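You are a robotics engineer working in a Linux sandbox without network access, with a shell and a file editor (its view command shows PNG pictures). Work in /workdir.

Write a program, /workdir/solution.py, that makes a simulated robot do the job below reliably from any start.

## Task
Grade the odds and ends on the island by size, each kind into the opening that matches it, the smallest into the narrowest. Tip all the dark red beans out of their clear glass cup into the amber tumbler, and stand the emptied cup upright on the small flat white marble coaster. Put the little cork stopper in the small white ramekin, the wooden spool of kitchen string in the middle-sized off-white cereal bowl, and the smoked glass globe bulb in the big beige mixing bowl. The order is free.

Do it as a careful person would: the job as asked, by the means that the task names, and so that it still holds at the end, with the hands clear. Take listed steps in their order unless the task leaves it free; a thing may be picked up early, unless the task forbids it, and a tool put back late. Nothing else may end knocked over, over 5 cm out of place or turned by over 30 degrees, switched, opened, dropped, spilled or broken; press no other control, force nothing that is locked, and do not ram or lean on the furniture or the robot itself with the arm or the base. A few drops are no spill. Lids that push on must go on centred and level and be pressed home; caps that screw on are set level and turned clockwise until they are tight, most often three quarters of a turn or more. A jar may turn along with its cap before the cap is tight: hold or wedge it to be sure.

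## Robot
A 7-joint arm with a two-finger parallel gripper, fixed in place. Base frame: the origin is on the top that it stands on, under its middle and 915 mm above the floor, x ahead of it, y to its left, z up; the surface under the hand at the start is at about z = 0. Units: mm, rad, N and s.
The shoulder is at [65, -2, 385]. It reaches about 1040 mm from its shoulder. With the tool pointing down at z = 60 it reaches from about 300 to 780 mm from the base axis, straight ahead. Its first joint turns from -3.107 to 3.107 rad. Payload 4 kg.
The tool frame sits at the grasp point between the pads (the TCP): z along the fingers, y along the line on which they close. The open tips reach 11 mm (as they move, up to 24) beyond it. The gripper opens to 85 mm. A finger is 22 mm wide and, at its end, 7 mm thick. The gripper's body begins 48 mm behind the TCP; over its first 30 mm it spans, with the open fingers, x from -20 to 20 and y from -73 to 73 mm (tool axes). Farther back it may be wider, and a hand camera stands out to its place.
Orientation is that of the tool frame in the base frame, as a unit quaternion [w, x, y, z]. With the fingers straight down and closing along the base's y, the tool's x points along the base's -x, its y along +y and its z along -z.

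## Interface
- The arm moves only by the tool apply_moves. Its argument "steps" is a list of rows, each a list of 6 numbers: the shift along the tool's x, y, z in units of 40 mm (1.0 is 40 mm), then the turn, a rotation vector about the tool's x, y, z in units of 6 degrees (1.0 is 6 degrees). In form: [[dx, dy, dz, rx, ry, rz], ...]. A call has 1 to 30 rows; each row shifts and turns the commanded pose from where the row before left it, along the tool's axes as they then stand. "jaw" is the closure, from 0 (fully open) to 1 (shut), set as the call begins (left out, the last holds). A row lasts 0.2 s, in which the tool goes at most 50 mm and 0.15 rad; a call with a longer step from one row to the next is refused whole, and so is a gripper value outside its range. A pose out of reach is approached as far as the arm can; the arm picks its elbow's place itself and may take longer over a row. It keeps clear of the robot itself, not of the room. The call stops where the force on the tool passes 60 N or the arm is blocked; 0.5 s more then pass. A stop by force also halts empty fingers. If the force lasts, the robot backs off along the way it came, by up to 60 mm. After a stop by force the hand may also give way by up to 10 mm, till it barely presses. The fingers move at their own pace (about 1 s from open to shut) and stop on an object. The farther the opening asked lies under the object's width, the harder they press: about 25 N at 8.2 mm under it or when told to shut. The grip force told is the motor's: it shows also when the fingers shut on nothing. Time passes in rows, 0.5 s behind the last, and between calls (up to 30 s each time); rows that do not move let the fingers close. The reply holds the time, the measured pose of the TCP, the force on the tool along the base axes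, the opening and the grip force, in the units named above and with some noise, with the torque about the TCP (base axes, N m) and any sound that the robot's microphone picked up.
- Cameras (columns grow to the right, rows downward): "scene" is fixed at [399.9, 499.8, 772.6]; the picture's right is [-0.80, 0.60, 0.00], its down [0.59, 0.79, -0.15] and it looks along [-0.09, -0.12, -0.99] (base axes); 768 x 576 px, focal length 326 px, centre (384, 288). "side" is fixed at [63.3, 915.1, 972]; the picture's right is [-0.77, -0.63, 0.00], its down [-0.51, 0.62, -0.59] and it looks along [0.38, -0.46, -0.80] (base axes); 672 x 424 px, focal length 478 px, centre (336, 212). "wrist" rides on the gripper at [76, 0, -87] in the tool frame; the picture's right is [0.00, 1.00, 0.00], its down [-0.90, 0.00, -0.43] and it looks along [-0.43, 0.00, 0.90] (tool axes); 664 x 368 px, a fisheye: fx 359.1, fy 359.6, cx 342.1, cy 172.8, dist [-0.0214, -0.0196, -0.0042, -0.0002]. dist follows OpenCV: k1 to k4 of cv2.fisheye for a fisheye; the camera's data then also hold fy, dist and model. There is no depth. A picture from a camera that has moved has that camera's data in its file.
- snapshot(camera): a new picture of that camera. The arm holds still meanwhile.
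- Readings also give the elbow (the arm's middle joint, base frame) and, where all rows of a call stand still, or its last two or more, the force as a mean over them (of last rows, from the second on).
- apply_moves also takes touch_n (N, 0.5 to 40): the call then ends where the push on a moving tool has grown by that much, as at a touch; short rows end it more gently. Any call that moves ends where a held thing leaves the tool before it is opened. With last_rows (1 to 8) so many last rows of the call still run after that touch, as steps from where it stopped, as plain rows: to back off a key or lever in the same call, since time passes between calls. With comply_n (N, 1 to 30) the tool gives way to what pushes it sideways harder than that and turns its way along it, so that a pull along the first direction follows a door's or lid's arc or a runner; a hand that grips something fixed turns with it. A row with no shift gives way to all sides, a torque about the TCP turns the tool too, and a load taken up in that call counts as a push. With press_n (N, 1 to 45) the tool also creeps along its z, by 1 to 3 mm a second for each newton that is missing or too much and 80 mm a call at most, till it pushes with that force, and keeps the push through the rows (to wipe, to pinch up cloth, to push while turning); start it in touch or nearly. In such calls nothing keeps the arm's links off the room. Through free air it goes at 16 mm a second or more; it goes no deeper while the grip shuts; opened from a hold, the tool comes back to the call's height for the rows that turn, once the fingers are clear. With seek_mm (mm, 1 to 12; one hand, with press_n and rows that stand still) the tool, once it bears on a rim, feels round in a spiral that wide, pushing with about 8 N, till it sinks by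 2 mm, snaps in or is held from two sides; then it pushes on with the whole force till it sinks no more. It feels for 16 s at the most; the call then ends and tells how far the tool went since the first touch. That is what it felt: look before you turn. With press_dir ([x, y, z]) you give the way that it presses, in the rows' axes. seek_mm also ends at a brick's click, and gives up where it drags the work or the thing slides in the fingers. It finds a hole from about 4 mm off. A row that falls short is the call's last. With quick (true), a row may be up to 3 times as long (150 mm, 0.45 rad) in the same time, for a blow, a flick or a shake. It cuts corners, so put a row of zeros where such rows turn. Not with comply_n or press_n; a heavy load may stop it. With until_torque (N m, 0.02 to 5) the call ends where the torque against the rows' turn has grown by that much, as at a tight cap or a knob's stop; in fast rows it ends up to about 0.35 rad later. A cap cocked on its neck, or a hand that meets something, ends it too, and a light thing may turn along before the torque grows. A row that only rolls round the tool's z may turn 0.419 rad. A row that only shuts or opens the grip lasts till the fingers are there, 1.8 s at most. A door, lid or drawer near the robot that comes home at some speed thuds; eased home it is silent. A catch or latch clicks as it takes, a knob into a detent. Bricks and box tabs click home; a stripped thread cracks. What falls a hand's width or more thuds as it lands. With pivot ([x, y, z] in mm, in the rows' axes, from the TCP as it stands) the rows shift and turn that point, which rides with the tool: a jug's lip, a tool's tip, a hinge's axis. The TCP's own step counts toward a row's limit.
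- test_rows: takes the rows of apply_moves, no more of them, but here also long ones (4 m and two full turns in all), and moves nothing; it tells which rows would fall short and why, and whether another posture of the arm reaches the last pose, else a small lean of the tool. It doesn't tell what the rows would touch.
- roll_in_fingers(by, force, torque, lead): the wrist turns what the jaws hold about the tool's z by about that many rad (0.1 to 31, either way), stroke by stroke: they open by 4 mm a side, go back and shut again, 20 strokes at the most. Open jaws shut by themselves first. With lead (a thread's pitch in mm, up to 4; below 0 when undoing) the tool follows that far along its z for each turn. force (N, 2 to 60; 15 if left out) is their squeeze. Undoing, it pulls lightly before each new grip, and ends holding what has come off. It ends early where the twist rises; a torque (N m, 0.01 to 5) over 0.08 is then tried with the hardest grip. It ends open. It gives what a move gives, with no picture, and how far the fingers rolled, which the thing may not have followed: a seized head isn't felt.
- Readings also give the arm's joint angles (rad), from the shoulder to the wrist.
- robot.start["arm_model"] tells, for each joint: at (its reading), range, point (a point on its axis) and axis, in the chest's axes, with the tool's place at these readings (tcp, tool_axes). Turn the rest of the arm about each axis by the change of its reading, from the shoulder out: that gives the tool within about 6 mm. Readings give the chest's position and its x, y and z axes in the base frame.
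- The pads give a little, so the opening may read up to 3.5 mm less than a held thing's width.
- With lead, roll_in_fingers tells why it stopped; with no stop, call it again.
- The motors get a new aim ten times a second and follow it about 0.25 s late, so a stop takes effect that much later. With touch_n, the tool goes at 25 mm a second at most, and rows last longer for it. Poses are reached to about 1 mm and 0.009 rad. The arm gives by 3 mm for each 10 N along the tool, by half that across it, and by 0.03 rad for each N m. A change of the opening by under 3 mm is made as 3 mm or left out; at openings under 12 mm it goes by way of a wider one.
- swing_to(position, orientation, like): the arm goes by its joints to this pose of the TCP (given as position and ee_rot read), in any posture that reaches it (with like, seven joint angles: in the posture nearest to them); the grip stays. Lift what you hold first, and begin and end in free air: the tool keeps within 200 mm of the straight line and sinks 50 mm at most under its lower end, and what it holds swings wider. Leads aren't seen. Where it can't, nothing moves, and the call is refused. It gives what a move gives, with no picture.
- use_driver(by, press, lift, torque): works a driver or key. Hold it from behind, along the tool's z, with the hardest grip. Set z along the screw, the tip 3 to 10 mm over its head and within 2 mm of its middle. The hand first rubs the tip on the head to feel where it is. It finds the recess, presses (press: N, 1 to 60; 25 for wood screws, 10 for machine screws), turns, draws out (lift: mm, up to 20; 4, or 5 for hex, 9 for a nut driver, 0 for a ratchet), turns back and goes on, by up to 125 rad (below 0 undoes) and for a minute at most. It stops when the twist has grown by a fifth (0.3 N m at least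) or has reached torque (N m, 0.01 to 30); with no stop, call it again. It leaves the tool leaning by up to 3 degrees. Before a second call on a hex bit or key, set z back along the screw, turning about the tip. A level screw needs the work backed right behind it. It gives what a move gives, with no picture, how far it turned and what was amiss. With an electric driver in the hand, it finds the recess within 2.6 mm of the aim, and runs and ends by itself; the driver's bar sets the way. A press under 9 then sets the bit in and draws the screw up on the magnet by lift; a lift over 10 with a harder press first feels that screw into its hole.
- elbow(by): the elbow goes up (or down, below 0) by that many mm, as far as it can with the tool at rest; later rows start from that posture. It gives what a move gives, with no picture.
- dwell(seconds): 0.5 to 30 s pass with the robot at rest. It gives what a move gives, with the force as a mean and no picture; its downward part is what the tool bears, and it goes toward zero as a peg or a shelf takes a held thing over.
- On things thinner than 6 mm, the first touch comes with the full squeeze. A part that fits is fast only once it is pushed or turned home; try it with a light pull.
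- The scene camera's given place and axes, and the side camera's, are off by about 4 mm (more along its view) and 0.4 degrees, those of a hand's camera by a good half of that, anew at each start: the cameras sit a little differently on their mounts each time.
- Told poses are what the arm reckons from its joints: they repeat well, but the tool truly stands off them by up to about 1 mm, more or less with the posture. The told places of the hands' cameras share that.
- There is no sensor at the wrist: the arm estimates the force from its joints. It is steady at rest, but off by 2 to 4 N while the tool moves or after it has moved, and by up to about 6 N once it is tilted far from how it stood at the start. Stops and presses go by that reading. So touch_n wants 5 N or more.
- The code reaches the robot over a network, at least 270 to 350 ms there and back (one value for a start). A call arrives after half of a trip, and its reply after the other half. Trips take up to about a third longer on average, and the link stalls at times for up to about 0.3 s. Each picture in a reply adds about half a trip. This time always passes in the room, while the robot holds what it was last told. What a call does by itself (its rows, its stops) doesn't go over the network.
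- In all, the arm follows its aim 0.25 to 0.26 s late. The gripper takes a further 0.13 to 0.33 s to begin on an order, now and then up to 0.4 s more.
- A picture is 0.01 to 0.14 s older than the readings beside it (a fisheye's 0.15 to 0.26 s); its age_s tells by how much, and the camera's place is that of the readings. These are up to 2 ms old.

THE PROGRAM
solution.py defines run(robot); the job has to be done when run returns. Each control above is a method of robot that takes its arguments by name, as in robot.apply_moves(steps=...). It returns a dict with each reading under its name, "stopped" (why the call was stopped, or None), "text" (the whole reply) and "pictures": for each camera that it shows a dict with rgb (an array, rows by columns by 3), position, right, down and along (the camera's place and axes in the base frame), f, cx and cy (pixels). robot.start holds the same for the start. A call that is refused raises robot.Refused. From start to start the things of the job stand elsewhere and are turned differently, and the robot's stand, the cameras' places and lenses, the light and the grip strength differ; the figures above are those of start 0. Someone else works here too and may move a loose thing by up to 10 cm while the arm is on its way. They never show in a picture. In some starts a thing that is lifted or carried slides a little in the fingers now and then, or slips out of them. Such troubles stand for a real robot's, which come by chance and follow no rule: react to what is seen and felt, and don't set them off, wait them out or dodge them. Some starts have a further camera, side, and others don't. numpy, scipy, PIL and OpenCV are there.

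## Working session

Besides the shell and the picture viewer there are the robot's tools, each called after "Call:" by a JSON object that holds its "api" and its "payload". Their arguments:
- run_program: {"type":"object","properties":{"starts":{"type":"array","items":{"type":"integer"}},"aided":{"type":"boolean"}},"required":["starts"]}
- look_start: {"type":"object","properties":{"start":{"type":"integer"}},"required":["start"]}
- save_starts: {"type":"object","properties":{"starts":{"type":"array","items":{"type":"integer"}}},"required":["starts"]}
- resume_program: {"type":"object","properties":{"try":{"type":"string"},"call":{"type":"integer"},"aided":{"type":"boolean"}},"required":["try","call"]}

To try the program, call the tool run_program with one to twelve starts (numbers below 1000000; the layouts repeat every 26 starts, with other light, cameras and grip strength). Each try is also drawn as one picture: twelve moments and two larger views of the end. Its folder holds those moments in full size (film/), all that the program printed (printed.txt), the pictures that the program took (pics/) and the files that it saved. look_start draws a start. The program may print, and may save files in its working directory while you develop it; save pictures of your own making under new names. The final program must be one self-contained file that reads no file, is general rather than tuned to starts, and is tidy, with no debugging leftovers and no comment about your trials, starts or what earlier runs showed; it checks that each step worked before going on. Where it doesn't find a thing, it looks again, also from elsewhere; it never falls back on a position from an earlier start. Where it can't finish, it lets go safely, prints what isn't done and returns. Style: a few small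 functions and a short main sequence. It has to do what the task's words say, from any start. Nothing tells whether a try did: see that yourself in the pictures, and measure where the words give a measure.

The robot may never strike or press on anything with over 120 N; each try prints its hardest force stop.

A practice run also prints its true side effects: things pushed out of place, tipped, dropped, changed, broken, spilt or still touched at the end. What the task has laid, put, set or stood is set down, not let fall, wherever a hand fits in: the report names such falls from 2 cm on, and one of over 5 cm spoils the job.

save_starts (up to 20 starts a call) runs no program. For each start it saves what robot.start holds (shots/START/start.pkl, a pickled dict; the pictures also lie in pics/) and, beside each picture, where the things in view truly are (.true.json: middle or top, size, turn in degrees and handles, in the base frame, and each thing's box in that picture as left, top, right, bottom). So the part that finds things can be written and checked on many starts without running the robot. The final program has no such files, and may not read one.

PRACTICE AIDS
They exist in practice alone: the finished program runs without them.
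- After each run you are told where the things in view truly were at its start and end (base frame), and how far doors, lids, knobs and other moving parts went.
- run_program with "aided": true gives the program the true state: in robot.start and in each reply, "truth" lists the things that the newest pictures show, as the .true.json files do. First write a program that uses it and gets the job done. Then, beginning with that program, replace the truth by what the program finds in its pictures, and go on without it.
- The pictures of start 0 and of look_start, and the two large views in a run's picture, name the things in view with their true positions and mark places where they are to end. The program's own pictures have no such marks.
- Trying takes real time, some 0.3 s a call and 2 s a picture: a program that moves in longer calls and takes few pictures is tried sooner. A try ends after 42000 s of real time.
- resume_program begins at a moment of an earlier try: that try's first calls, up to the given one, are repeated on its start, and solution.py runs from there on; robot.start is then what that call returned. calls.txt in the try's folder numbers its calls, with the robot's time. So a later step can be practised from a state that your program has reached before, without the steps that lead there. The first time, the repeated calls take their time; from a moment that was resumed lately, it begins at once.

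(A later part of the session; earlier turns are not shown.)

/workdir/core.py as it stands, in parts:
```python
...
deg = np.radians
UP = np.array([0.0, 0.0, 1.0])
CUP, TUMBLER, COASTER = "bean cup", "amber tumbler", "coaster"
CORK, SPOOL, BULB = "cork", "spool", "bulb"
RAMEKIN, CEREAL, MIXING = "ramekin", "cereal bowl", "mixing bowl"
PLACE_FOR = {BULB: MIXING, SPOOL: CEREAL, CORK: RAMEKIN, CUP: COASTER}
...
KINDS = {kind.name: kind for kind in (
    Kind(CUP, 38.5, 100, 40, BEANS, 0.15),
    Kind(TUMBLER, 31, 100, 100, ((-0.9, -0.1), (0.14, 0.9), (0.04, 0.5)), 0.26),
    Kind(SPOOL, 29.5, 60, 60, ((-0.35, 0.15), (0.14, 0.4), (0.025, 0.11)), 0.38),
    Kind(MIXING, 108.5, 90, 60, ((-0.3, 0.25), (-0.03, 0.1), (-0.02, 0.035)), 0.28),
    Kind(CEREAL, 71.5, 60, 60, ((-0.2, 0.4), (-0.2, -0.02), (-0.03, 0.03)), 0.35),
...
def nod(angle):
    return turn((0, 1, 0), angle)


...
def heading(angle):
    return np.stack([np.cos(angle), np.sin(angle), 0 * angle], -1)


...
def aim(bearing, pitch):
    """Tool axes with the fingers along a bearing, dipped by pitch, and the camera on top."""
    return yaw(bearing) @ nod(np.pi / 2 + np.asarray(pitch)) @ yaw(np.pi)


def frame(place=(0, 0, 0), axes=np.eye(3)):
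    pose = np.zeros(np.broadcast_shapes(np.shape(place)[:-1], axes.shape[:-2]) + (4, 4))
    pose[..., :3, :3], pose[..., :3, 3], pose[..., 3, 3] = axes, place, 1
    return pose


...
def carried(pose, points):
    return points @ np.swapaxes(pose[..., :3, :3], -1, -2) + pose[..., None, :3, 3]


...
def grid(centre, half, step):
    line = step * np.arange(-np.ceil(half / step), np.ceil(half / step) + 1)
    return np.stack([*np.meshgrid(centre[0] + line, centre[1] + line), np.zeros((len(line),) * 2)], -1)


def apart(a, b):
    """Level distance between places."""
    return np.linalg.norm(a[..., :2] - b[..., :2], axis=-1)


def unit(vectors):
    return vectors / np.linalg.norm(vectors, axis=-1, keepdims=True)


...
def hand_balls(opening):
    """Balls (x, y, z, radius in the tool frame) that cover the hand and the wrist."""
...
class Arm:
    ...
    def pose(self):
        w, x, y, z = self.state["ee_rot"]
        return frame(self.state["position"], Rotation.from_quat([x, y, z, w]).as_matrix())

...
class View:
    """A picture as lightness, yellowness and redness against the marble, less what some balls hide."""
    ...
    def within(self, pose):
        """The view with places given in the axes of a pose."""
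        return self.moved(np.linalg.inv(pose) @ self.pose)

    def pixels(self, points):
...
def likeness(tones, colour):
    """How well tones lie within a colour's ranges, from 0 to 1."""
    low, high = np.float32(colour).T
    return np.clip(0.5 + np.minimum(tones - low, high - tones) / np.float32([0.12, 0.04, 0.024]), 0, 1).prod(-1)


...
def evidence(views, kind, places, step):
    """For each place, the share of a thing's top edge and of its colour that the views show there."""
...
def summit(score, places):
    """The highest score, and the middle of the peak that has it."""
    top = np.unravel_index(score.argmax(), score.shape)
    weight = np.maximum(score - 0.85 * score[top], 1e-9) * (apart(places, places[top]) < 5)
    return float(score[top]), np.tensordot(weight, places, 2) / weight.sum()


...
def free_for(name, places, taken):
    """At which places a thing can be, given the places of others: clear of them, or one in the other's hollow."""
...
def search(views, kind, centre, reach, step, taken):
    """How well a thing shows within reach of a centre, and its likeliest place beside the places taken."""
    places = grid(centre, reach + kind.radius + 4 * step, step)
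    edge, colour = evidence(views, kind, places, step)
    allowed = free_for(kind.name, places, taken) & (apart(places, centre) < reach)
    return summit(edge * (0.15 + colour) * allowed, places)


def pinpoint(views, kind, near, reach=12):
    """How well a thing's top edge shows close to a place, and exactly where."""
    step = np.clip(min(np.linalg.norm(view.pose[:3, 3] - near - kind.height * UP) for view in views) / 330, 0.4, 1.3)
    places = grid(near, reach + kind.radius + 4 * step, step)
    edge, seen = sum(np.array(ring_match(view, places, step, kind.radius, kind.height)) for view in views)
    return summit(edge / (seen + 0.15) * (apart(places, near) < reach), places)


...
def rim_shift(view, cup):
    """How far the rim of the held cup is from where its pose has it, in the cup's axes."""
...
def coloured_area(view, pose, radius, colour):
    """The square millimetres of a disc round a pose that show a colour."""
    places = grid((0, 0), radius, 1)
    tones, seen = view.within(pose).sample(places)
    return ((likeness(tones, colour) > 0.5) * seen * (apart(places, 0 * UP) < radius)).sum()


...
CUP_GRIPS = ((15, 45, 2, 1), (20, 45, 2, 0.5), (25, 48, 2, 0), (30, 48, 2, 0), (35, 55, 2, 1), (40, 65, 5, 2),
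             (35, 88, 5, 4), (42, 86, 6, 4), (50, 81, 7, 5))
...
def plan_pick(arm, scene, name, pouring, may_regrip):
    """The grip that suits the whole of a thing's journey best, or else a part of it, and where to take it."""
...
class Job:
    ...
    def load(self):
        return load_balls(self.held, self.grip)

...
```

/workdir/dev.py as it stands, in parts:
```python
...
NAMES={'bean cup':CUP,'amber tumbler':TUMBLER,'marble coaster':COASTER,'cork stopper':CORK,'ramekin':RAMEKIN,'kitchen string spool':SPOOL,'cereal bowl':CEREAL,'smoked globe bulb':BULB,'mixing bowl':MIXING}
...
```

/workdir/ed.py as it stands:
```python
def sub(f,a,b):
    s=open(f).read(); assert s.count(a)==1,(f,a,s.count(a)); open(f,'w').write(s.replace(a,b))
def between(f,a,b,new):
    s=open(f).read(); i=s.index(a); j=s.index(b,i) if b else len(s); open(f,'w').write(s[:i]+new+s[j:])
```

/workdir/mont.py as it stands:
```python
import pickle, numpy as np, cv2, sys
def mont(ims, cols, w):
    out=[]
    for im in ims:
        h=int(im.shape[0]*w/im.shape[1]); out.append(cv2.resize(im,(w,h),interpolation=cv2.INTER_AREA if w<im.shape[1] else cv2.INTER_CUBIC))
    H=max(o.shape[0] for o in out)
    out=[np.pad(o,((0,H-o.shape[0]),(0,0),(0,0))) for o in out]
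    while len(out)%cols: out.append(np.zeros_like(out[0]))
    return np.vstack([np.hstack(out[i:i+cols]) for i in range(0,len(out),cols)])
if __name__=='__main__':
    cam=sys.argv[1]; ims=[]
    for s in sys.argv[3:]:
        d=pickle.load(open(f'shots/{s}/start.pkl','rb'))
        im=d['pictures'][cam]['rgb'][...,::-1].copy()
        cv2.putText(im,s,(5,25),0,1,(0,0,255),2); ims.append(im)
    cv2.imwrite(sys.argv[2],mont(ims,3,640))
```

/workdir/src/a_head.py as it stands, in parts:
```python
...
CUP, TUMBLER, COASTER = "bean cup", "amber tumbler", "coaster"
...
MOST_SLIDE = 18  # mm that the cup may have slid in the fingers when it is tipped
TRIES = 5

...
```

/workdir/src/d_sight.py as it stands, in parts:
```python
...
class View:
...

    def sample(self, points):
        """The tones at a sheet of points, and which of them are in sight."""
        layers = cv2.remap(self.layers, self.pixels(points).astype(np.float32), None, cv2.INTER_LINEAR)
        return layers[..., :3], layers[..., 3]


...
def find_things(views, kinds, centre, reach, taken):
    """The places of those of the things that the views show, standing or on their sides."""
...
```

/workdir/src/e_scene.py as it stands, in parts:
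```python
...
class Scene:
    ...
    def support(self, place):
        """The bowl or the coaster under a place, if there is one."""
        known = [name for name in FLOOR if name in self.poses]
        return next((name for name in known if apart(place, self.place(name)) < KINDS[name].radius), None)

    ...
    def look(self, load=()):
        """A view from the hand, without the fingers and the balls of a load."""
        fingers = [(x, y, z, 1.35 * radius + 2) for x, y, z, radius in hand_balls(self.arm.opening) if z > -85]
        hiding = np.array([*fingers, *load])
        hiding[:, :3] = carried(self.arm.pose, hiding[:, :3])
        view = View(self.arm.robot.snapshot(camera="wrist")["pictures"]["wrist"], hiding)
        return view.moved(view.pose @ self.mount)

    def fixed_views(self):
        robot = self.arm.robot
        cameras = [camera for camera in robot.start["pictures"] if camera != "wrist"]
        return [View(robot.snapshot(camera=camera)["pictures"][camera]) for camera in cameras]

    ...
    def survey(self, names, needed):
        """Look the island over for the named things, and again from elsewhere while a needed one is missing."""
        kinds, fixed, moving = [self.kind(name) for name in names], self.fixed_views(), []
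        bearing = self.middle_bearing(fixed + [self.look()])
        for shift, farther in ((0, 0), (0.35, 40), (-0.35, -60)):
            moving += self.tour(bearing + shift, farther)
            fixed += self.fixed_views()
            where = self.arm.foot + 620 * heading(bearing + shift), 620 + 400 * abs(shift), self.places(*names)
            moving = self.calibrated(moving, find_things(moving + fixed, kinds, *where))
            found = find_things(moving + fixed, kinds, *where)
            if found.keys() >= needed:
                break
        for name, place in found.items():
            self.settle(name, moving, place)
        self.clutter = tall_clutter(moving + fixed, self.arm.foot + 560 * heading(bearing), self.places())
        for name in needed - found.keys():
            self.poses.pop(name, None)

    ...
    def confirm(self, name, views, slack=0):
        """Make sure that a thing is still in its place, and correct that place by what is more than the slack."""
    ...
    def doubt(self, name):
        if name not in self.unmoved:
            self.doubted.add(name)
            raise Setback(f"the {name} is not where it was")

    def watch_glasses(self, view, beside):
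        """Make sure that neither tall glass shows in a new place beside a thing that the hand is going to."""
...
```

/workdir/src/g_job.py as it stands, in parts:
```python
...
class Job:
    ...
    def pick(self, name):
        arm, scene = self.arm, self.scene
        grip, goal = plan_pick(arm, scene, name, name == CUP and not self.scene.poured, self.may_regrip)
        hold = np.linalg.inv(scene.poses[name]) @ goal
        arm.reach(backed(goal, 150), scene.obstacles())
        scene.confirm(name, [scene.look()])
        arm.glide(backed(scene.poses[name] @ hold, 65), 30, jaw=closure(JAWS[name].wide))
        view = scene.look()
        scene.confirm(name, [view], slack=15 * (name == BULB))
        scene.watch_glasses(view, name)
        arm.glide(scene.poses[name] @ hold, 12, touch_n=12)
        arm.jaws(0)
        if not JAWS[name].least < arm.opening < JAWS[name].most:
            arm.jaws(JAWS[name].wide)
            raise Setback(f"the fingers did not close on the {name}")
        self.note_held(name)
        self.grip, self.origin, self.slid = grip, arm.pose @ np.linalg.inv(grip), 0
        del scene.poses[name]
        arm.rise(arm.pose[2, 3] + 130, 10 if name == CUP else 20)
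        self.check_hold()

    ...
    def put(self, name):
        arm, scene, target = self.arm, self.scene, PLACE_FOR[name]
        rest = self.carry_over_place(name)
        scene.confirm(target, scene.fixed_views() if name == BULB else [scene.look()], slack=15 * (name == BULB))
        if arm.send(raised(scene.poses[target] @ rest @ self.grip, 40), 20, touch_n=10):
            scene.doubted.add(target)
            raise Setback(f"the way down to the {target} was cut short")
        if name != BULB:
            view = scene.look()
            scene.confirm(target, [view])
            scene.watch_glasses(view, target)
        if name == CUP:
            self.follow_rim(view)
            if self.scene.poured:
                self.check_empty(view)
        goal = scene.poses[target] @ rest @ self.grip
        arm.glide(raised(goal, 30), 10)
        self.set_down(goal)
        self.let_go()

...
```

View /workdir/v/a.png

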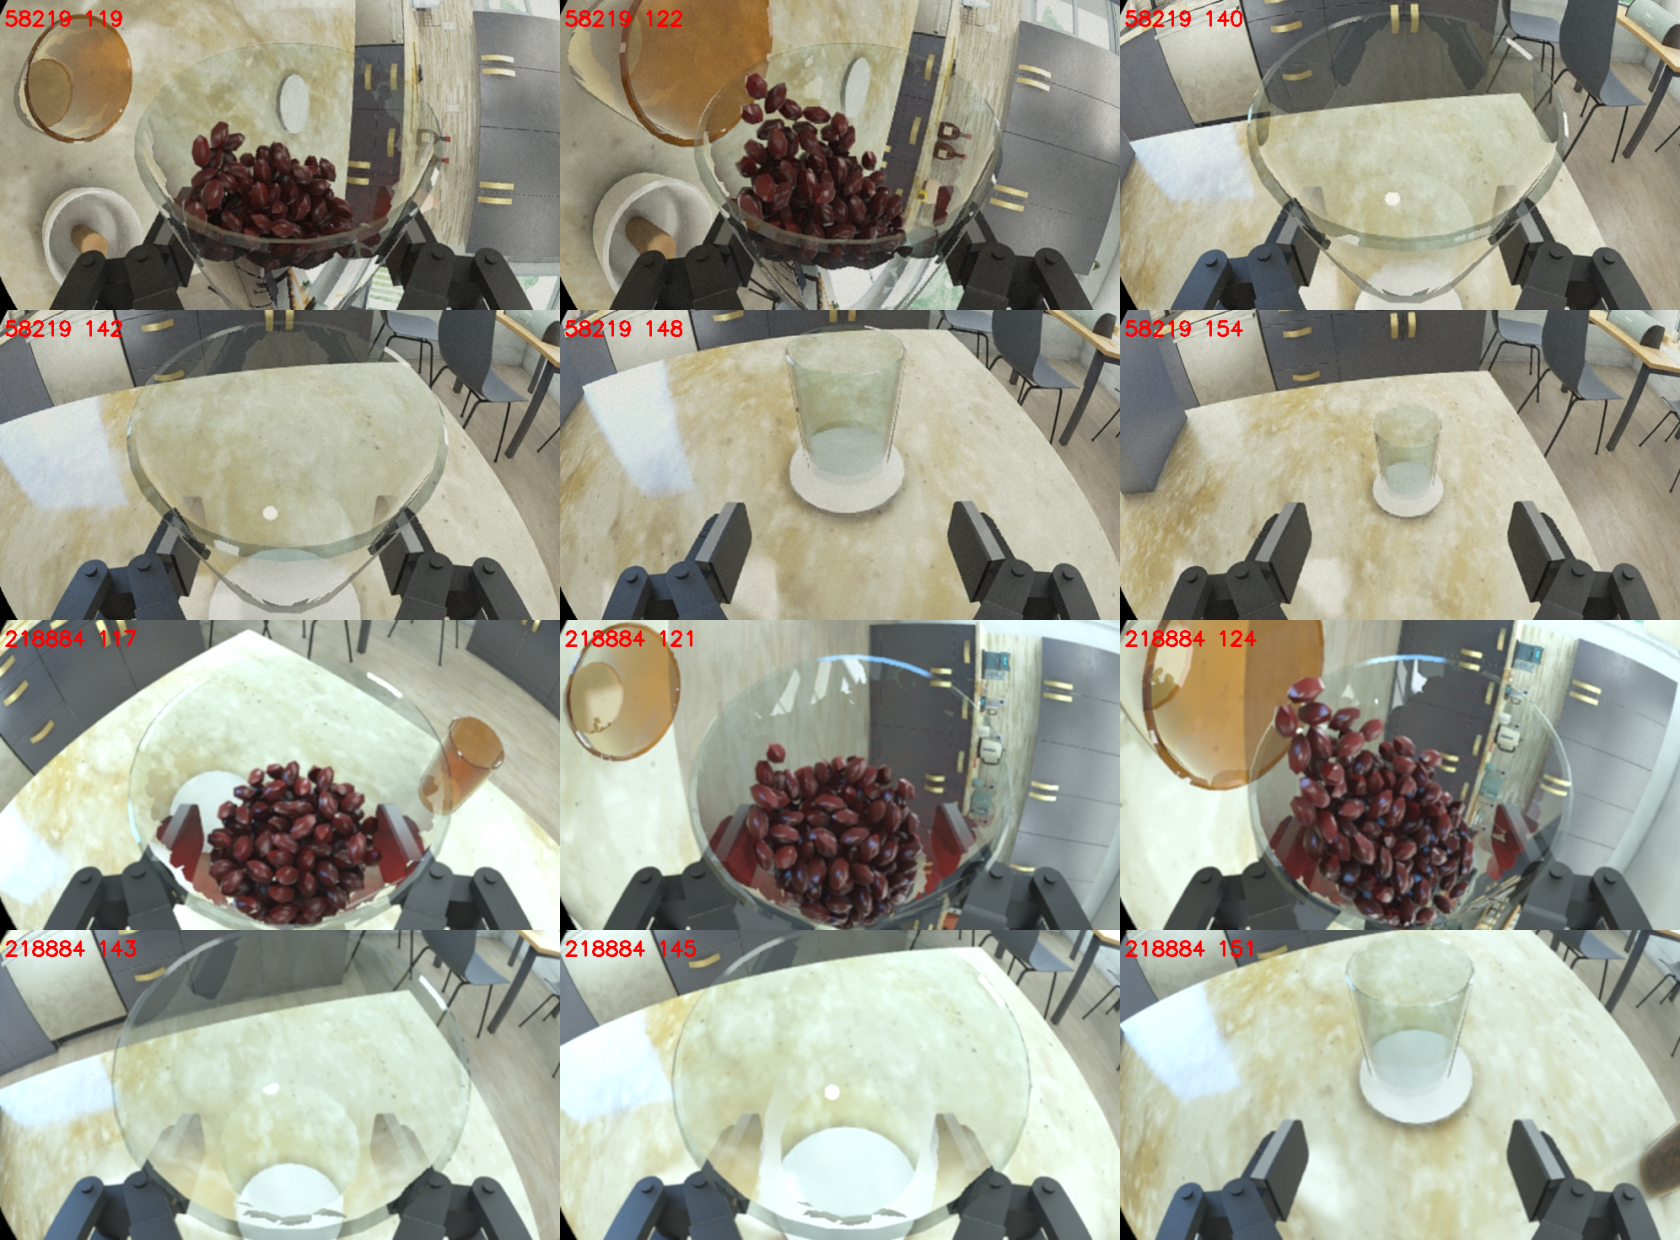

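```bash
cd /workdir && cat > pv.py <<'EOF'
import json,glob
from core import *
np.set_printoptions(precision=1,suppress=True,linewidth=200)
def pic(p):
    j=json.load(open(p[:-4]+'.json')); j['rgb']=cv2.imread(p)[...,::-1].copy(); return j
def campose(j): return frame(j['position'],np.array([j['right'],j['down'],j['along']]).T)
MOUNT=frame((76,0,-87),np.array([[0,1,0],[-.903,0,-.43],[-.43,0,.903]]).T)
def tool(j): return campose(j)@np.linalg.inv(MOUNT)
def view(j,opening,load=()):
    fingers=[(x,y,z,1.35*r+2) for x,y,z,r in hand_balls(opening) if z>-85]
    h=np.array([*fingers,*load]); h[:,:3]=carried(tool(j),h[:,:3]); return View(j,h)
EOF
python - <<'EOF'
from pv import *
for s,ks in ((58219,(114,119,122,140,142)),(218884,(117,121,124,143,145))):
    j0=pic(f'runs/039_start{s}/pics/{ks[0]}_wrist.png'); T0=tool(j0)
    pitch=np.arcsin(-T0[2,2]); print(s,'pitch',np.degrees(pitch))
    g=min(CUP_GRIPS,key=lambda g:abs(g[0]-np.degrees(pitch))); grip=frame((-g[2],0,g[1]),aim(0,deg(g[0])))
    for k in ks:
        j=pic(f'runs/039_start{s}/pics/{k}_wrist.png'); v=view(j,73); out=[]
        for sw in range(-16,17,4):
            cup=tool(j)@frame(axes=nod(deg(sw)))@np.linalg.inv(grip)
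            f=[(*pinpoint([v.within(cup@frame(sl*UP))],KINDS[CUP],0*UP,20),sl) for sl in range(-16,22,2)]
            sc,pl,sl=max(f,key=lambda a:a[0]); out.append((round(sc,2),sw,(pl+sl*UP).round().tolist()))
        print(k,'best',max(out),'plain',out[4],'now',rim_shift(v,tool(j)@np.linalg.inv(grip)))
EOF
```

```text
58219 pitch 19.884678829209232
114 best (0.42, 0, [2.0, -0.0, -2.0]) plain (0.42, 0, [2.0, -0.0, -2.0]) now [ 0.6 -0.  -0.6]
119 best (0.28, 16, [18.0, -1.0, 20.0]) plain (0.28, 0, [3.0, 2.0, -2.0]) now [-0.  0.  0.]
122 best (0.32, 0, [-1.0, 0.0, 0.0]) plain (0.32, 0, [-1.0, 0.0, 0.0]) now [-0.  0.  0.]
140 best (0.43, 8, [13.0, 1.0, 2.0]) plain (0.31, 0, [16.0, 1.0, 20.0]) now [0. 0. 0.]
142 best (0.37, 8, [11.0, 1.0, 4.0]) plain (0.23, 0, [6.0, 1.0, 8.0]) now [0. 0. 0.]
218884 pitch 30.179617875082737
117 best (0.48, 4, [3.0, -1.0, 2.0]) plain (0.46, 0, [3.0, -1.0, 2.0]) now [ 1.2 -0.2  0.9]
121 best (0.51, 4, [3.0, -0.0, 2.0]) plain (0.51, 0, [0.0, -1.0, 4.0]) now [ 0.  -0.6  2.1]
124 best (0.43, 4, [3.0, -1.0, 2.0]) plain (0.39, 0, [3.0, -1.0, 2.0]) now [ 1.6 -0.5  1. ]
143 best (0.45, 8, [10.0, -1.0, 12.0]) plain (0.4, 0, [5.0, -1.0, 14.0]) now [0. 0. 0.]
145 best (0.53, 8, [10.0, -1.0, 12.0]) plain (0.43, 0, [5.0, -1.0, 14.0]) now [0. 0. 0.]
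```

```bash
cd /workdir && ls runs/*/shots.pkl | wc -l; ls runs/*/shots.pkl | sed 's/runs.//; s/_start.*//' | uniq -c | tr '\n' ' '; nproc; python - <<'EOF'
import pickle,glob
p=sorted(glob.glob('runs/033*/shots.pkl'))[0]
S=pickle.load(open(p,'rb'))
print([(a,b[0]) for a,b,_ in S][15:])
r=S[-6][2]; print(r.keys(), [t for t in r['truth'] if t['name']=='bean cup'])
EOF
```

```text
100
      1 003       2 004       1 005       1 007       4 009      12 010      10 011       2 013      12 014       6 018       4 019       4 020       2 021       2 022       2 023       2 024       2 025       2 026       6 027       4 028       4 029       6 030       8 033       1 035 2
[('28 look_round804', 'w'), ('30 look_round804', 'w'), ('32 look_round804', 'w'), ('33 look_round805', 's'), ('34 look_round805', 's'), ('36 pick1026', 'w'), ('38 pick1028', 'w'), ('43 put1113', 's'), ('44 put1113', 's'), ('50 check_placed1137', 'w'), ('52 pick1026', 'w'), ('54 pick1028', 'w'), ('59 put1113', 'w'), ('61 put1118', 'w'), ('66 check_placed1137', 'w'), ('68 pick1026', 'w'), ('70 pick1028', 'w'), ('75 put1113', 'w'), ('77 put1118', 'w'), ('82 check_placed1137', 'w'), ('84 pick1026', 'w'), ('86 pick1028', 'w'), ('90 pour1056', 'w'), ('93 take_aim1063', 'w'), ('96 take_aim1063', 'w'), ('109 put1113', 'w'), ('111 put1118', 'w'), ('116 check_placed1137', 'w'), ('121 run86', 'w'), ('123 run86', 'w'), ('125 run86', 'w')]
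dict_keys(['stopped', 'text', 'taken', 'truth', 'pictures', 'arm']) [{'name': 'bean cup', 'centre': [602.0, 500.0, 177.0], 'size': [78.0, 79.0, 100.0], 'yaw': -149.0, 'tilt': 0, 'foot_top_z': [126.0, 227.0]}]
```

```bash
cd /workdir && cat > rimdata.py <<'EOF'
from pv import *
import pickle,sys,os,re
from multiprocessing import Pool
SW=(-16,-12,-8,-4,0,4,8,12,16); SL=range(-42,21,2)
def table(v,cup):
    out=np.zeros((len(SW),len(SL),4))
    for a,sw in enumerate(SW):
        for b,sl in enumerate(SL):
            rim=frame((100+sl)*UP,nod(deg(sw)))@frame(-100*UP)
            sc,pl=pinpoint([v.within(cup@rim)],KINDS[CUP],0*UP); out[a,b]=sc,*pl
    return out
def gripfor(T):
    p=np.degrees(np.arcsin(-T[2,2])); z=(T@frame((0,0,65)))[2,3]
    g=min(CUP_GRIPS,key=lambda g:abs(g[0]-p)+abs(g[1]-z)/5); return frame((-g[2],0,g[1]),aim(0,deg(g[0]))),g
def dev(p):
    S=pickle.load(open(p,'rb')); out=[]; lastpick=None
    for who,c,r in S:
        if c!='wrist': continue
        j=dict(r['pictures'][c]); T=tool(j)
        if 'pick' in who: lastpick=T
        t=[t for t in r.get('truth',[]) if t['name']=='bean cup']; op=r['arm']['opening']
        if t and lastpick is not None and 64<op<81 and np.linalg.norm(t[0]['centre']-T[:3,3])<60 and re.search('pour|take_aim|put',who):
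            j['rgb']=cv2.imdecode(j['rgb'],1)[...,::-1]; grip,g=gripfor(lastpick); cup=T@np.linalg.inv(grip)
            out.append((p[5:-10],who,g,cup,t[0],table(view(j,op),cup)))
    return out
def plain(d):
    ps=sorted(glob.glob(d+'/pics/*wrist.png')); out=[]; grip=None; prev=None; st=0
    for p in ps:
        j=json.load(open(p[:-4]+'.json')); T=tool(j)
        if prev is not None and np.abs((np.linalg.inv(prev)@T)[:3,3]-(0,0,85)).max()<9 and np.abs(prev-T)[:3,:3].max()<.03: grip,g=gripfor(T); st=0
        elif grip is not None:
            cup=T@np.linalg.inv(grip); tilt=np.degrees(np.arccos(min(cup[2,2],1)))
            if (abs(tilt-72)<1.5 or abs(tilt-86)<1.5) and cup[2,3]<220: st=1
            if st and (abs(tilt-72)<1.5 or abs(tilt-86)<1.5 or tilt<2 and 30<cup[2,3]<75 and st==2):
                out.append((d[5:],p[-13:-10],g,cup,None,table(view(pic(p),73),cup))); st=1 if tilt>2 else 0
            elif st and tilt<2: st=2
        prev=T
    return out
if __name__=='__main__':
    cv2.setNumThreads(1)
    with Pool(2) as P:
        R=sum(P.map(dev,[p for p in sorted(glob.glob('runs/*/shots.pkl')) if int(p[5:8])>=22],1),[])+sum(P.map(plain,sorted(glob.glob('runs/03[789]_*')),1),[])
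    pickle.dump(R,open('rimdata.pkl','wb')); print(len(R))
EOF
time OMP_NUM_THREADS=1 timeout 570 python rimdata.py
```

```text
real	9m30.015s
user	0m0.375s
sys	0m0.047s
```

```bash
cd /workdir && pkill -f rimdata.py; OMP_NUM_THREADS=1 python - <<'EOF'
from rimdata import *
import time
cv2.setNumThreads(1)
t=time.time(); R=plain('runs/039_start218884'); print(time.time()-t,[r[1] for r in R])
EOF
(OMP_NUM_THREADS=1 nohup python rimdata.py > rimdata.log 2>&1 &)
```

```text
24.27251100540161 ['121', '124', '145']
```

```bash
cd /workdir && OMP_NUM_THREADS=1 python - <<'EOF'
from pv import *
from mont import mont
k=KINDS[TUMBLER]; L=[]
for p,op,old in (('runs/039_start63771/pics/091_wrist.png',52,(792,171,0)),('runs/039_start63771/pics/089_wrist.png',85,(792,171,0)),('runs/039_start63771/pics/132_wrist.png',52,(697,185,0))):
    j=pic(p); v=view(j,op); old=np.array(old,float)
    print(search([v],k,old,110,3,{}), coloured_area(v,frame((697,185,20)),20,k.colour))
    im=j['rgb'][...,::-1].copy(); im[v.layers[...,3]<.5]//=3
    L+=[im,np.dstack([np.uint8(255*likeness(v.layers[...,:3],k.colour))]*3)]
cv2.imwrite('v/a.png',mont(L[::2]+L[1::2],3,480))
EOF
```

```text
(0.45155479595990367, array([703.3, 190.2,   0. ])) 168.0
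(0.39221217785745704, array([792.7, 174.8,   0. ])) 0.0
(0.07547293995994113, array([738., 197.,   0.])) 0.0
```

View /workdir/v/a.png

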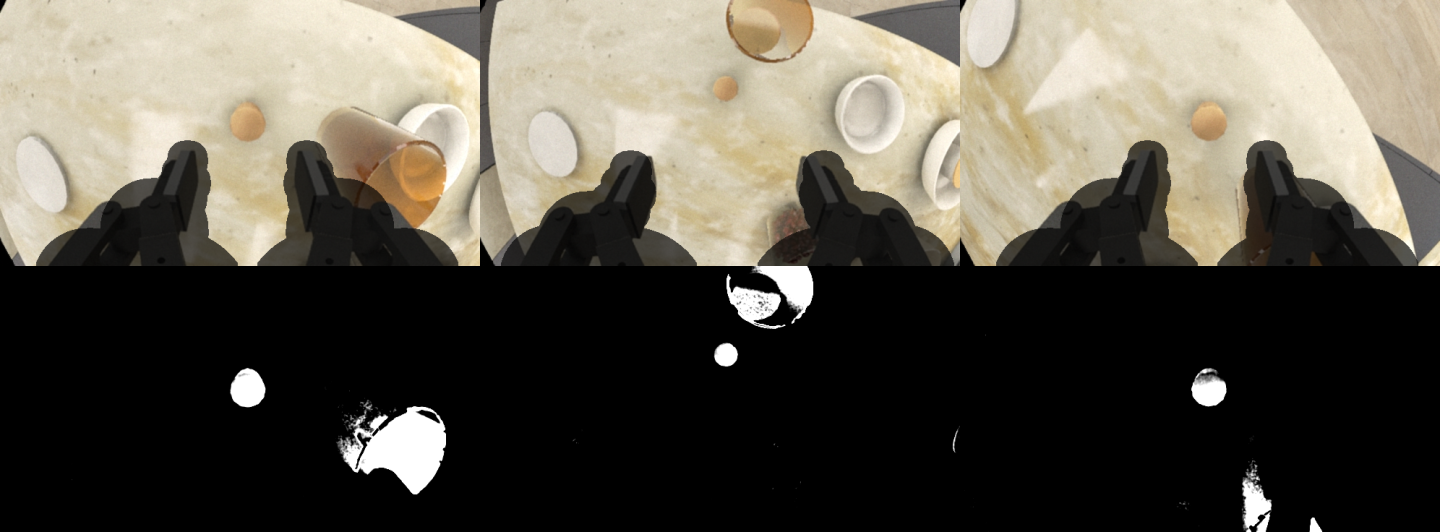

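```bash
cd /workdir && cat > wg.py <<'EOF'
from pv import *
import pickle,re
from dev import NAMES
cv2.setNumThreads(1)
def hide(v,balls):
    v=copy.copy(v); v.layers=v.layers.copy()
    for ball in balls:
        ray=ball[:3]-v.pose[:3,3]
        if unit(ray)@v.pose[:3,2]>.3:
            size=v.lens['f']*np.arcsin(min(ball[3]/np.linalg.norm(ray),1))
            cv2.circle(v.layers,v.pixels(ball[:3]).astype(int).tolist(),int(size),(0,0,0,0),-1)
    return v
R=[]
for p in [p for p in sorted(glob.glob('runs/*/shots.pkl')) if int(p[5:8])>=18]:
    S=pickle.load(open(p,'rb')); T={}; prev=''; poured=False
    for who,c,r in S:
        for t in r.get('truth',[]):
            if t['name'] in NAMES: T[NAMES[t['name']]]=np.array(t['centre'],float)
        stage=re.sub(r'[\d ]','',who); second=stage in('pick','put') and prev==stage and c=='wrist'; prev=stage
        poured|=stage=='take_aim'
        if not(second or c!='wrist' and stage in('put','look_round')) or len(T)<9: continue
        j=dict(r['pictures'][c]); j['rgb']=cv2.imdecode(j['rgb'],1)[...,::-1]
        v=view(j,r['arm']['opening']) if c=='wrist' else View(j); tcp=np.array(r['arm']['position'])
        vh=hide(v,[np.r_[T[SPOOL],45]])
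        for n in (CUP,TUMBLER):
            if n==CUP and(poured or np.linalg.norm(T[n]-tcp)<90): continue
            pl={k:x*(1,1,0) for k,x in T.items() if k!=n and x[2]<62}; old=T[n]*(1,1,0); k=KINDS[n]; row=[]
            for w in(v,vh):
                places=grid(old,110+k.radius+12,3); e,col=evidence([w],k,places,3); sc=e*(.15+col)*free_for(n,places,pl)*(apart(places,old)<110)
                a=(sc*(apart(places,old)<=25)).max(); b,q=summit(sc*(apart(places,old)>25),places); row+=[a,b,apart(q,tcp)]
            R.append((p[5:-10],who,c,n,apart(old,tcp),poured,*row))
pickle.dump(R,open('wg.pkl','wb'))
EOF
time OMP_NUM_THREADS=1 python wg.py; cat > wg2.py <<'EOF'
import pickle,numpy as np
np.set_printoptions(precision=2,suppress=True,linewidth=200)
R=pickle.load(open('wg.pkl','rb'))
for n in('amber tumbler','bean cup'):
  for c in('wrist','scene','side'):
    X=[r for r in R if r[2]==c and r[3]==n]; A=np.array([r[4:] for r in X],float)
    near=A[:,0]<(140 if c=='wrist' else 9999)
    print(n,c,len(X),'true pct',np.percentile(A[near,5],(10,25,50,75,90)),near.sum())
    for lab,o in(('plain',2),('hidden',5)):
        f=(A[:,o+1]>A[:,o])*A[:,o+1]*((A[:,o+2]<190)|(c!='wrist')); print('   false',lab,np.sort(f)[::-1][:10], [X[i][:2] for i in np.argsort(-f)[:3]] if o==5 else '')
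EOF
python wg2.py; cat rimdata.log
```

```text
amber tumbler wrist 289 true pct [0.01 0.09 0.45 0.52 0.54] 24
   false plain [0.32 0.32 0.31 0.24 0.24 0.23 0.21 0.21 0.18 0.18] 
   false hidden [0.32 0.32 0.31 0.24 0.24 0.23 0.21 0.21 0.18 0.18] [('030_start165', '79 put1102'), ('028_start125', '79 put1087'), ('030_start165', '94 put1102')]
amber tumbler scene 117 true pct [0.19 0.42 0.44 0.48 0.5 ] 117
   false plain [0.47 0.47 0.46 0.22 0.17 0.16 0.05 0.05 0.04 0.04] 
   false hidden [0.47 0.47 0.46 0.22 0.17 0.16 0.05 0.05 0.04 0.04] [('028_start154', '106 look_round802'), ('028_start154', '33 look_round802'), ('028_start154', '45 put1082')]
amber tumbler side 117 true pct [0.37 0.4  0.45 0.49 0.51] 117
   false plain [0.32 0.16 0.05 0.   0.   0.   0.   0.   0.   0.  ] 
   false hidden [0.32 0.16 0.05 0.   0.   0.   0.   0.   0.   0.  ] [('030_start180', '136 look_round799'), ('030_start165', '34 look_round799'), ('033_start172', '34 look_round805')]
bean cup wrist 214 true pct [0.12 0.19 0.21 0.47 0.62] 10
   false plain [0.2  0.09 0.07 0.06 0.06 0.05 0.05 0.05 0.05 0.05] 
   false hidden [0.2  0.09 0.07 0.06 0.06 0.05 0.05 0.05 0.05 0.05] [('029_start176', '56 pick1008'), ('019_start97', '156 pick875'), ('020_start117', '98 pick959')]
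bean cup scene 101 true pct [0.07 0.14 0.27 0.38 0.47] 101
   false plain [0.29 0.25 0.12 0.11 0.09 0.08 0.06 0.06 0.05 0.05] 
   false hidden [0.29 0.25 0.12 0.11 0.09 0.08 0.06 0.06 0.05 0.05] [('028_start154', '45 put1082'), ('028_start154', '33 look_round802'), ('019_start97', '112 look_round699')]
bean cup side 101 true pct [0.18 0.23 0.3  0.4  0.45] 101
   false plain [0.14 0.   0.   0.   0.   0.   0.   0.   0.   0.  ] 
   false hidden [0.14 0.   0.   0.   0.   0.   0.   0.   0.   0.  ] [('027_start104', '34 look_round781'), ('018_start100', '34 look_round699'), ('018_start95', '34 look_round699')]
real	1m0.184s
user	0m37.079s
sys	0m0.774s
```

```bash
cd /workdir && cat > wg3.py <<'EOF'
from pv import *
import pickle
from mont import mont
from dev import NAMES
R=pickle.load(open('wg.pkl','rb'))
X=[r for r in R if r[10]>r[9] and r[10]>.16 and (r[11]<190 or r[2]!='wrist')]; seen=set(); L=[]
for x in sorted(X,key=lambda r:-r[10]):
    if (x[0],x[2],x[3]) in seen or len(L)>=12: continue
    seen.add((x[0],x[2],x[3])); T={}
    for who,c,r in pickle.load(open(f'runs/{x[0]}/shots.pkl','rb')):
        for t in r.get('truth',[]):
            if t['name'] in NAMES: T[NAMES[t['name']]]=np.array(t['centre'],float)
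        if who==x[1]: break
    j=dict(r['pictures'][c]); im=cv2.imdecode(j['rgb'],1); j['rgb']=im[...,::-1].copy(); v=view(j,r['arm']['opening']) if c=='wrist' else View(j)
    n=x[3]; old=T[n]*(1,1,0); sc,q=search([v],KINDS[n],old,110,3,{k:y*(1,1,0) for k,y in T.items() if k!=n and y[2]<62})
    print(x[:4],round(sc,2),q-old,n in [NAMES.get(t['name']) for t in r['truth']])
    for P,col in((old,(0,255,0)),(q,(0,0,255))): cv2.polylines(im,[v.pixels(P+100*UP+KINDS[n].radius*heading(np.linspace(0,6.3,30))).astype(np.int32)],True,col,1 if c!='wrist' else 2)
    if c!='wrist':
        u,w=v.pixels(q+60*UP); im=cv2.getRectSubPix(im,(166,92),(float(u),float(w)))
    L.append(im)
cv2.imwrite('v/a.png',mont(L,4,400))
EOF
python wg3.py
```

```text
('028_start154', '106 look_round802', 'scene', 'amber tumbler') 0.47 [ -6.1 -30.    0. ] True
('030_start165', '79 put1102', 'wrist', 'amber tumbler') 0.32 [-43.7  53.1   0. ] True
('030_start180', '136 look_round799', 'side', 'amber tumbler') 0.32 [  -6.1 -105.     0. ] True
('028_start125', '79 put1087', 'wrist', 'amber tumbler') 0.32 [ 16.8 -38.    0. ] True
('028_start154', '45 put1082', 'scene', 'bean cup') 0.29 [-14.9 -51.    0. ] True
('020_start121', '172 pick959', 'wrist', 'amber tumbler') 0.24 [-79.5  56.4   0. ] True
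('025_start121', '31 pick962', 'wrist', 'amber tumbler') 0.24 [-80.6  57.7   0. ] True
('026_start121', '30 pick962', 'wrist', 'amber tumbler') 0.23 [-80.5  57.6   0. ] True
('019_start95', '33 look_round699', 'scene', 'amber tumbler') 0.22 [27.   9.1  0. ] True
('030_start180', '150 pick1013', 'wrist', 'amber tumbler') 0.21 [ 45. -98.   0.] True
('028_start154', '121 pick1001', 'wrist', 'amber tumbler') 0.21 [ 45.  -97.7   0. ] True
('029_start176', '56 pick1008', 'wrist', 'bean cup') 0.2 [-26.4  -3.3   0. ] True
```

View /workdir/v/a.png

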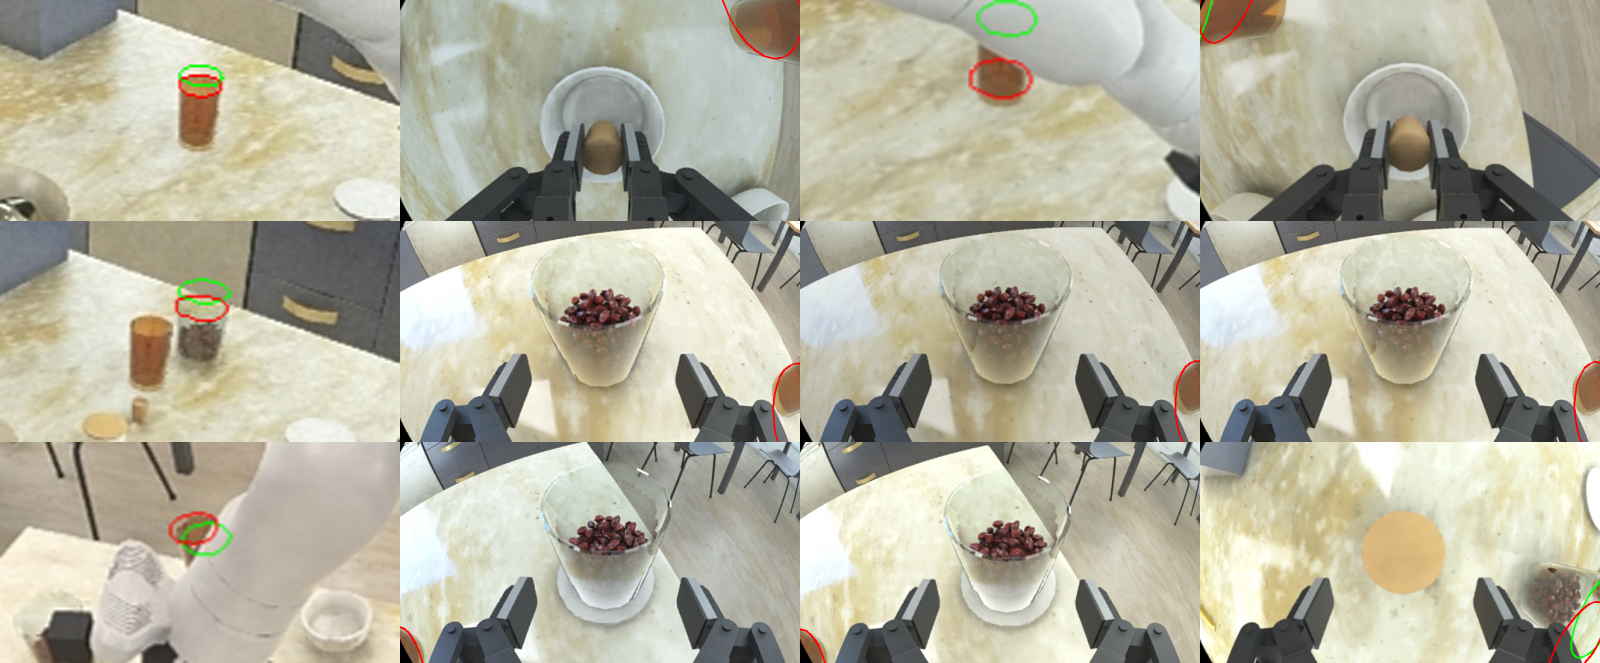

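```bash
cd /workdir && cat > wg.py <<'EOF'
from pv import *
import pickle,re
from dev import NAMES
cv2.setNumThreads(1)
rng=np.random.default_rng(0)
def miss(v,point,place,top):
    ray=point-v.pose[:3,3]
    return apart(point+np.outer(np.linspace(0,top,21)-point[2],ray/ray[2]),place).min()
R=[]
for p in [p for p in sorted(glob.glob('runs/*/shots.pkl')) if int(p[5:8])>=10]:
    S=pickle.load(open(p,'rb')); T={}; poured=False
    for who,c,r in S:
        for t in r.get('truth',[]):
            if t['name'] in NAMES: T[NAMES[t['name']]]=np.array(t['centre'],float)
        stage=re.sub(r'[\d ]','',who); poured|=stage in('take_aim','pour')
        if not(stage in('pick','put') or c!='wrist') or len(T)<9 or 'arm' not in r: continue
        j=dict(r['pictures'][c])
        if j['rgb'].ndim<3: j['rgb']=cv2.imdecode(j['rgb'],1)[...,::-1]
        v=view(j,r['arm']['opening']) if c=='wrist' else View(j); tcp=np.array(r['arm']['position'])
        held=[k for k in PLACE_FOR if T[k][2]>62]
        for n in (CUP,TUMBLER):
            if n==CUP and(poured or np.linalg.norm(T[n]-tcp)<90): continue
            pl={k:x*(1,1,0) for k,x in T.items() if k!=n and x[2]<62}; k=KINDS[n]; row=[]
            for old in(T[n]*(1,1,0),T[n]*(1,1,0)+rng.uniform(45,100)*heading(rng.uniform(0,6.3))):
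                sc,q=search([v],k,old,110,3,pl); P=q+k.level*UP
                row+=[sc/k.least,miss(v,P,old,100),miss(v,P,T[SPOOL],T[SPOOL][2]+30),apart(q,tcp)]
            R.append((p[5:-10],who,c,n,held,apart(T[n],tcp),poured,*row))
pickle.dump(R,open('wg.pkl','wb'))
EOF
time OMP_NUM_THREADS=1 python wg.py; cat > wg2.py <<'EOF'
import pickle,numpy as np
np.set_printoptions(precision=2,suppress=True,linewidth=200)
R=pickle.load(open('wg.pkl','rb'))
for n in('amber tumbler','bean cup'):
  for c in('wrist','scene','side'):
    X=[r for r in R if r[2]==c and r[3]==n]; A=np.array([r[5:] for r in X],float)
    near=A[:,0]<(120 if c=='wrist' else 9999)
    print(n,c,len(X),'caught',[round(((A[:,6]>t)&(A[:,7]>25))[near].mean(),2) for t in(.5,.7,.9)])
    f=A[:,2]*(A[:,3]>25)
    for i in np.argsort(-f)[:7]:
        if f[i]>.5: print('    ',X[i][:2],X[i][4],A[i,1:6])
EOF
python wg2.py; cat rimdata.log
```

```text
amber tumbler wrist 814 caught [np.float64(0.68), np.float64(0.65), np.float64(0.62)]
     ('014_start87', '121 put920') ['cork'] [  0.     1.28  26.76 269.42 118.63]
     ('030_start165', '79 put1102') [] [  0.     1.23  26.98 269.5  117.33]
     ('030_start165', '94 put1102') [] [  0.     1.21  27.88 270.13 118.56]
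     ('020_start121', '172 pick959') [] [  0.     0.92  27.6  423.38 121.34]
     ('025_start121', '31 pick962') [] [  0.     0.92  25.74 269.29 123.83]
     ('026_start121', '30 pick962') [] [  0.     0.9   25.74 269.14 123.65]
     ('028_start154', '121 pick1001') [] [  0.     0.8   25.09 453.52 150.72]
amber tumbler scene 505 caught [np.float64(0.86), np.float64(0.85), np.float64(0.84)]
     ('020_start110', '206 survey727') [] [  0.     1.67  25.37 193.26 107.48]
     ('020_start110', '83 look_round775') [] [  0.     1.66  25.41 673.32 479.95]
     ('020_start110', '25 survey727') [] [  0.     1.65  25.39 673.29 115.  ]
     ('020_start110', '74 survey727') [] [  0.     1.64  25.35 673.25  83.09]
     ('019_start95', '33 look_round699') [] [  0.     0.85  28.53 390.24 485.59]
     ('018_start95', '33 look_round699') [] [  0.     0.66  30.1  389.92 486.17]
amber tumbler side 505 caught [np.float64(0.9), np.float64(0.9), np.float64(0.9)]
bean cup wrist 638 caught [np.float64(0.89), np.float64(0.89), np.float64(0.89)]
     ('033_start175', '56 pick1028') [] [  0.     1.62  30.19 200.53 232.19]
     ('029_start176', '56 pick1008') [] [  0.     1.32  26.   146.63 159.  ]
     ('033_start175', '70 pick1026') [] [  0.     0.9   34.62 270.62 120.83]
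     ('033_start181', '54 pick1028') [] [  0.     0.76  29.1  183.14 210.89]
     ('030_start170', '123 put1097') ['cork'] [  0.     0.6   30.07 514.93 468.51]
     ('019_start97', '156 pick875') [] [  0.     0.6   28.59 214.25 105.52]
bean cup scene 396 caught [np.float64(0.89), np.float64(0.87), np.float64(0.85)]
     ('010_start51', 'survey') [] [  0.     1.56  26.54 190.81 274.41]
     ('010_start51', 'start') [] [  0.     1.53  26.47 190.88 475.06]
     ('030_start180', '25 survey750') [] [  0.     0.79  31.15 291.78 450.65]
     ('030_start180', '99 survey750') [] [  0.     0.79  31.22 559.48 451.97]
     ('018_start98', '33 look_round699') [] [  0.     0.56  52.63 211.53 287.86]
bean cup side 396 caught [np.float64(0.9), np.float64(0.9), np.float64(0.9)]
     ('027_start122', '26 survey733') [] [  0.     1.03  30.43 216.61 415.14]
real	3m14.910s
user	2m1.009s
sys	0m2.211s
```

```bash
cd /workdir && OMP_NUM_THREADS=1 python - <<'EOF'
from pv import *
import os
def truth(s):
    T={}
    for f in glob.glob(f'shots/{s%26}/pics/*.true.json'):
        for t in json.load(open(f))['things']: T[t['name']]=np.array(t['centre'],float)*(1,1,0)
    return T
from dev import NAMES
def miss(v,point,place,top):
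    ray=point-v.pose[:3,3]
    return apart(point+np.outer(np.linspace(0,top,21)-point[2],ray/ray[2]),place).min()
for d in('037_start1018','037_start1020','037_start1025','039_start74106'):
    T={NAMES[k]:x for k,x in truth(int(d[9:])).items() if k in NAMES}; old=T.pop(TUMBLER); k=KINDS[TUMBLER]
    for p in sorted(glob.glob(f'runs/{d}/pics/*wrist.png')):
        j=pic(p); t=tool(j)
        if not 45<int(p[-13:-10])<130 or t[2,3]>130: continue
        for op in (85,57):
            v=view(j,op); sc,q=search([v],k,old,110,3,{a:b for a,b in T.items() if a not in(BULB,SPOOL)})
            if sc>.17 and apart(q,old)>25: print(d,p[-13:-10],op,round(sc,2),q-old,'miss',round(miss(v,q+100*UP,old,100)),'spool',round(miss(v,q+100*UP,T[SPOOL],60)),'tcp-cereal',round(apart(t[:3,3],T[CEREAL])),round(apart(q,t[:3,3])))
EOF
cat rimdata.log; pgrep -f rimdata
```

```text
037_start1018 073 85 0.21 [10.4 42.2  0. ] miss 12 spool 107 tcp-cereal 487 61
037_start1018 113 85 0.21 [12.  53.6  0. ] miss 14 spool 93 tcp-cereal 486 52
037_start1020 081 85 0.34 [-35.6 -26.6   0. ] miss 23 spool 566 tcp-cereal 2 146
037_start1020 081 57 0.33 [-35.6 -26.5   0. ] miss 23 spool 566 tcp-cereal 2 146
037_start1020 097 85 0.31 [-35.5 -26.2   0. ] miss 23 spool 567 tcp-cereal 2 146
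037_start1020 097 57 0.3 [-35.4 -26.1   0. ] miss 23 spool 567 tcp-cereal 2 146
037_start1020 108 85 0.19 [90.4 53.   0. ] miss 20 spool 581 tcp-cereal 404 178
037_start1020 108 57 0.19 [90.4 53.   0. ] miss 20 spool 581 tcp-cereal 404 179
037_start1025 107 85 0.3 [33.  11.1  0. ] miss 6 spool 143 tcp-cereal 431 52
037_start1025 107 57 0.28 [48.7 13.2  0. ] miss 13 spool 131 tcp-cereal 431 43
039_start74106 081 85 0.33 [-35.4 -23.9   0. ] miss 20 spool 563 tcp-cereal 1 147
039_start74106 081 57 0.32 [-35.3 -23.9   0. ] miss 20 spool 563 tcp-cereal 1 147
039_start74106 097 85 0.33 [-33.7 -22.2   0. ] miss 18 spool 559 tcp-cereal 1 147
039_start74106 097 57 0.32 [-33.7 -22.1   0. ] miss 18 spool 559 tcp-cereal 1 147
039_start74106 108 85 0.18 [92.2 56.8  0. ] miss 17 spool 575 tcp-cereal 404 175
039_start74106 108 57 0.18 [92.2 56.7  0. ] miss 17 spool 575 tcp-cereal 404 175
7698
7706
7707
```

```bash
cd /workdir && cp -r src src_v4 && cp solution.py solution_v4.py && cat ed.py && ls src && grep -n "watch_glasses\|rim_shift" src/*.py; sleep 400; cat rimdata.log
```

```text
def sub(f,a,b):
    s=open(f).read(); assert s.count(a)==1,(f,a,s.count(a)); open(f,'w').write(s.replace(a,b))
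def between(f,a,b,new):
    s=open(f).read(); i=s.index(a); j=s.index(b,i) if b else len(s); open(f,'w').write(s[:i]+new+s[j:])
a_head.py
b_geom.py
c_arm.py
d_sight.py
e_scene.py
f_plans.py
g_job.py
src/d_sight.py:224:def rim_shift(view, cup):
src/e_scene.py:171:    def watch_glasses(self, view, beside):
src/g_job.py:35:        shift = rim_shift(view, self.held_pose())
src/g_job.py:68:        scene.watch_glasses(view, name)
src/g_job.py:158:            scene.watch_glasses(view, target)
```

```bash
cd /workdir && python - <<'EOF'
from ed import *
between('src/e_scene.py','    def watch_glasses(',None,'''    def watch_glasses(self, views, within=np.inf):
        """Make sure that no view shows a tall glass away from its known place, within some distance of the hand."""
        glasses = ({TUMBLER} if self.poured else {CUP, TUMBLER}) & self.poses.keys()
        for view, name in itertools.product(views, glasses):
            kind, known = KINDS[name], self.place(name)
            score, place = search([view], kind, known, 110, 3, self.places(name))
            sight_line = view.line_through(place + kind.level * UP, np.linspace(0, kind.height, 21))
            moved = score > 0.7 * kind.least and apart(sight_line, known).min() > 0.9 * kind.radius
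            if moved and apart(place, self.arm.pose[:3, 3]) < within:
                self.doubt(name)

    def look_ahead(self, name, slack=0, within=np.inf):
        """Make sure of a thing's place and of the glasses before the hand goes on to it; the hand's view."""
        view = self.look()
        self.confirm(name, [view], slack)
        self.watch_glasses([view, *self.fixed_views()], within)
        return view
''')
sub('src/e_scene.py','''            found = find_things(moving + fixed, kinds, *where)
            if found.keys()''','''            found = find_things(moving + fixed, kinds, *where)
            if CUP in found and self.support(found[CUP]) == COASTER:
                found[COASTER] = self.place(COASTER)  # the cup that was stood on it covers it
            if found.keys()''')
sub('src/d_sight.py','''    def sample(self, points):''','''    def line_through(self, point, heights):
        """The places at some heights that lie behind or before a point in the picture."""
        ray = point - self.pose[:3, 3]
        return point + np.outer(heights - point[2], ray / ray[2])

    def sample(self, points):''')
sub('src/g_job.py','''        arm, scene = self.arm, self.scene
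        grip, goal = plan_pick(''','''        arm, scene = self.arm, self.scene
        scene.watch_glasses(scene.fixed_views())
        grip, goal = plan_pick(''')
sub('src/g_job.py','''        scene.confirm(name, [scene.look()])
''','''        scene.look_ahead(name)
''')
sub('src/g_job.py','''        view = scene.look()
        scene.confirm(name, [view], slack=15 * (name == BULB))
        scene.watch_glasses(view, name)
''','''        scene.look_ahead(name, slack=15 * (name == BULB))
''')
sub('src/g_job.py','''        scene.confirm(target, scene.fixed_views() if name == BULB else [scene.look()], slack=15 * (name == BULB))
''','''        if name == BULB:  # it fills the hand's view
            scene.confirm(target, scene.fixed_views(), slack=15)
        else:
            scene.look_ahead(target, within=HAND_ROOM)
''')
sub('src/g_job.py','''            view = scene.look()
            scene.confirm(target, [view])
            scene.watch_glasses(view, target)
''','''            view = scene.look_ahead(target, within=HAND_ROOM)
''')
sub('src/a_head.py','''TRIES = 5''','''HAND_ROOM = 220  # mm round the fingers within which a glass may be in the hand's way
TRIES = 5''')
EOF
cat build.py; tail -3 src/e_scene.py; for i in $(seq 55); do pgrep -f rimdata.py >/dev/null || break; sleep 10; done; cat rimdata.log
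```

```text
import glob
open('/workdir/core.py','w').write('\n\n\n'.join(open(f).read().rstrip() for f in sorted(glob.glob('/workdir/src/*.py')))+'\n')
        self.confirm(name, [view], slack)
        self.watch_glasses([view, *self.fixed_views()], within)
        return view
272
```

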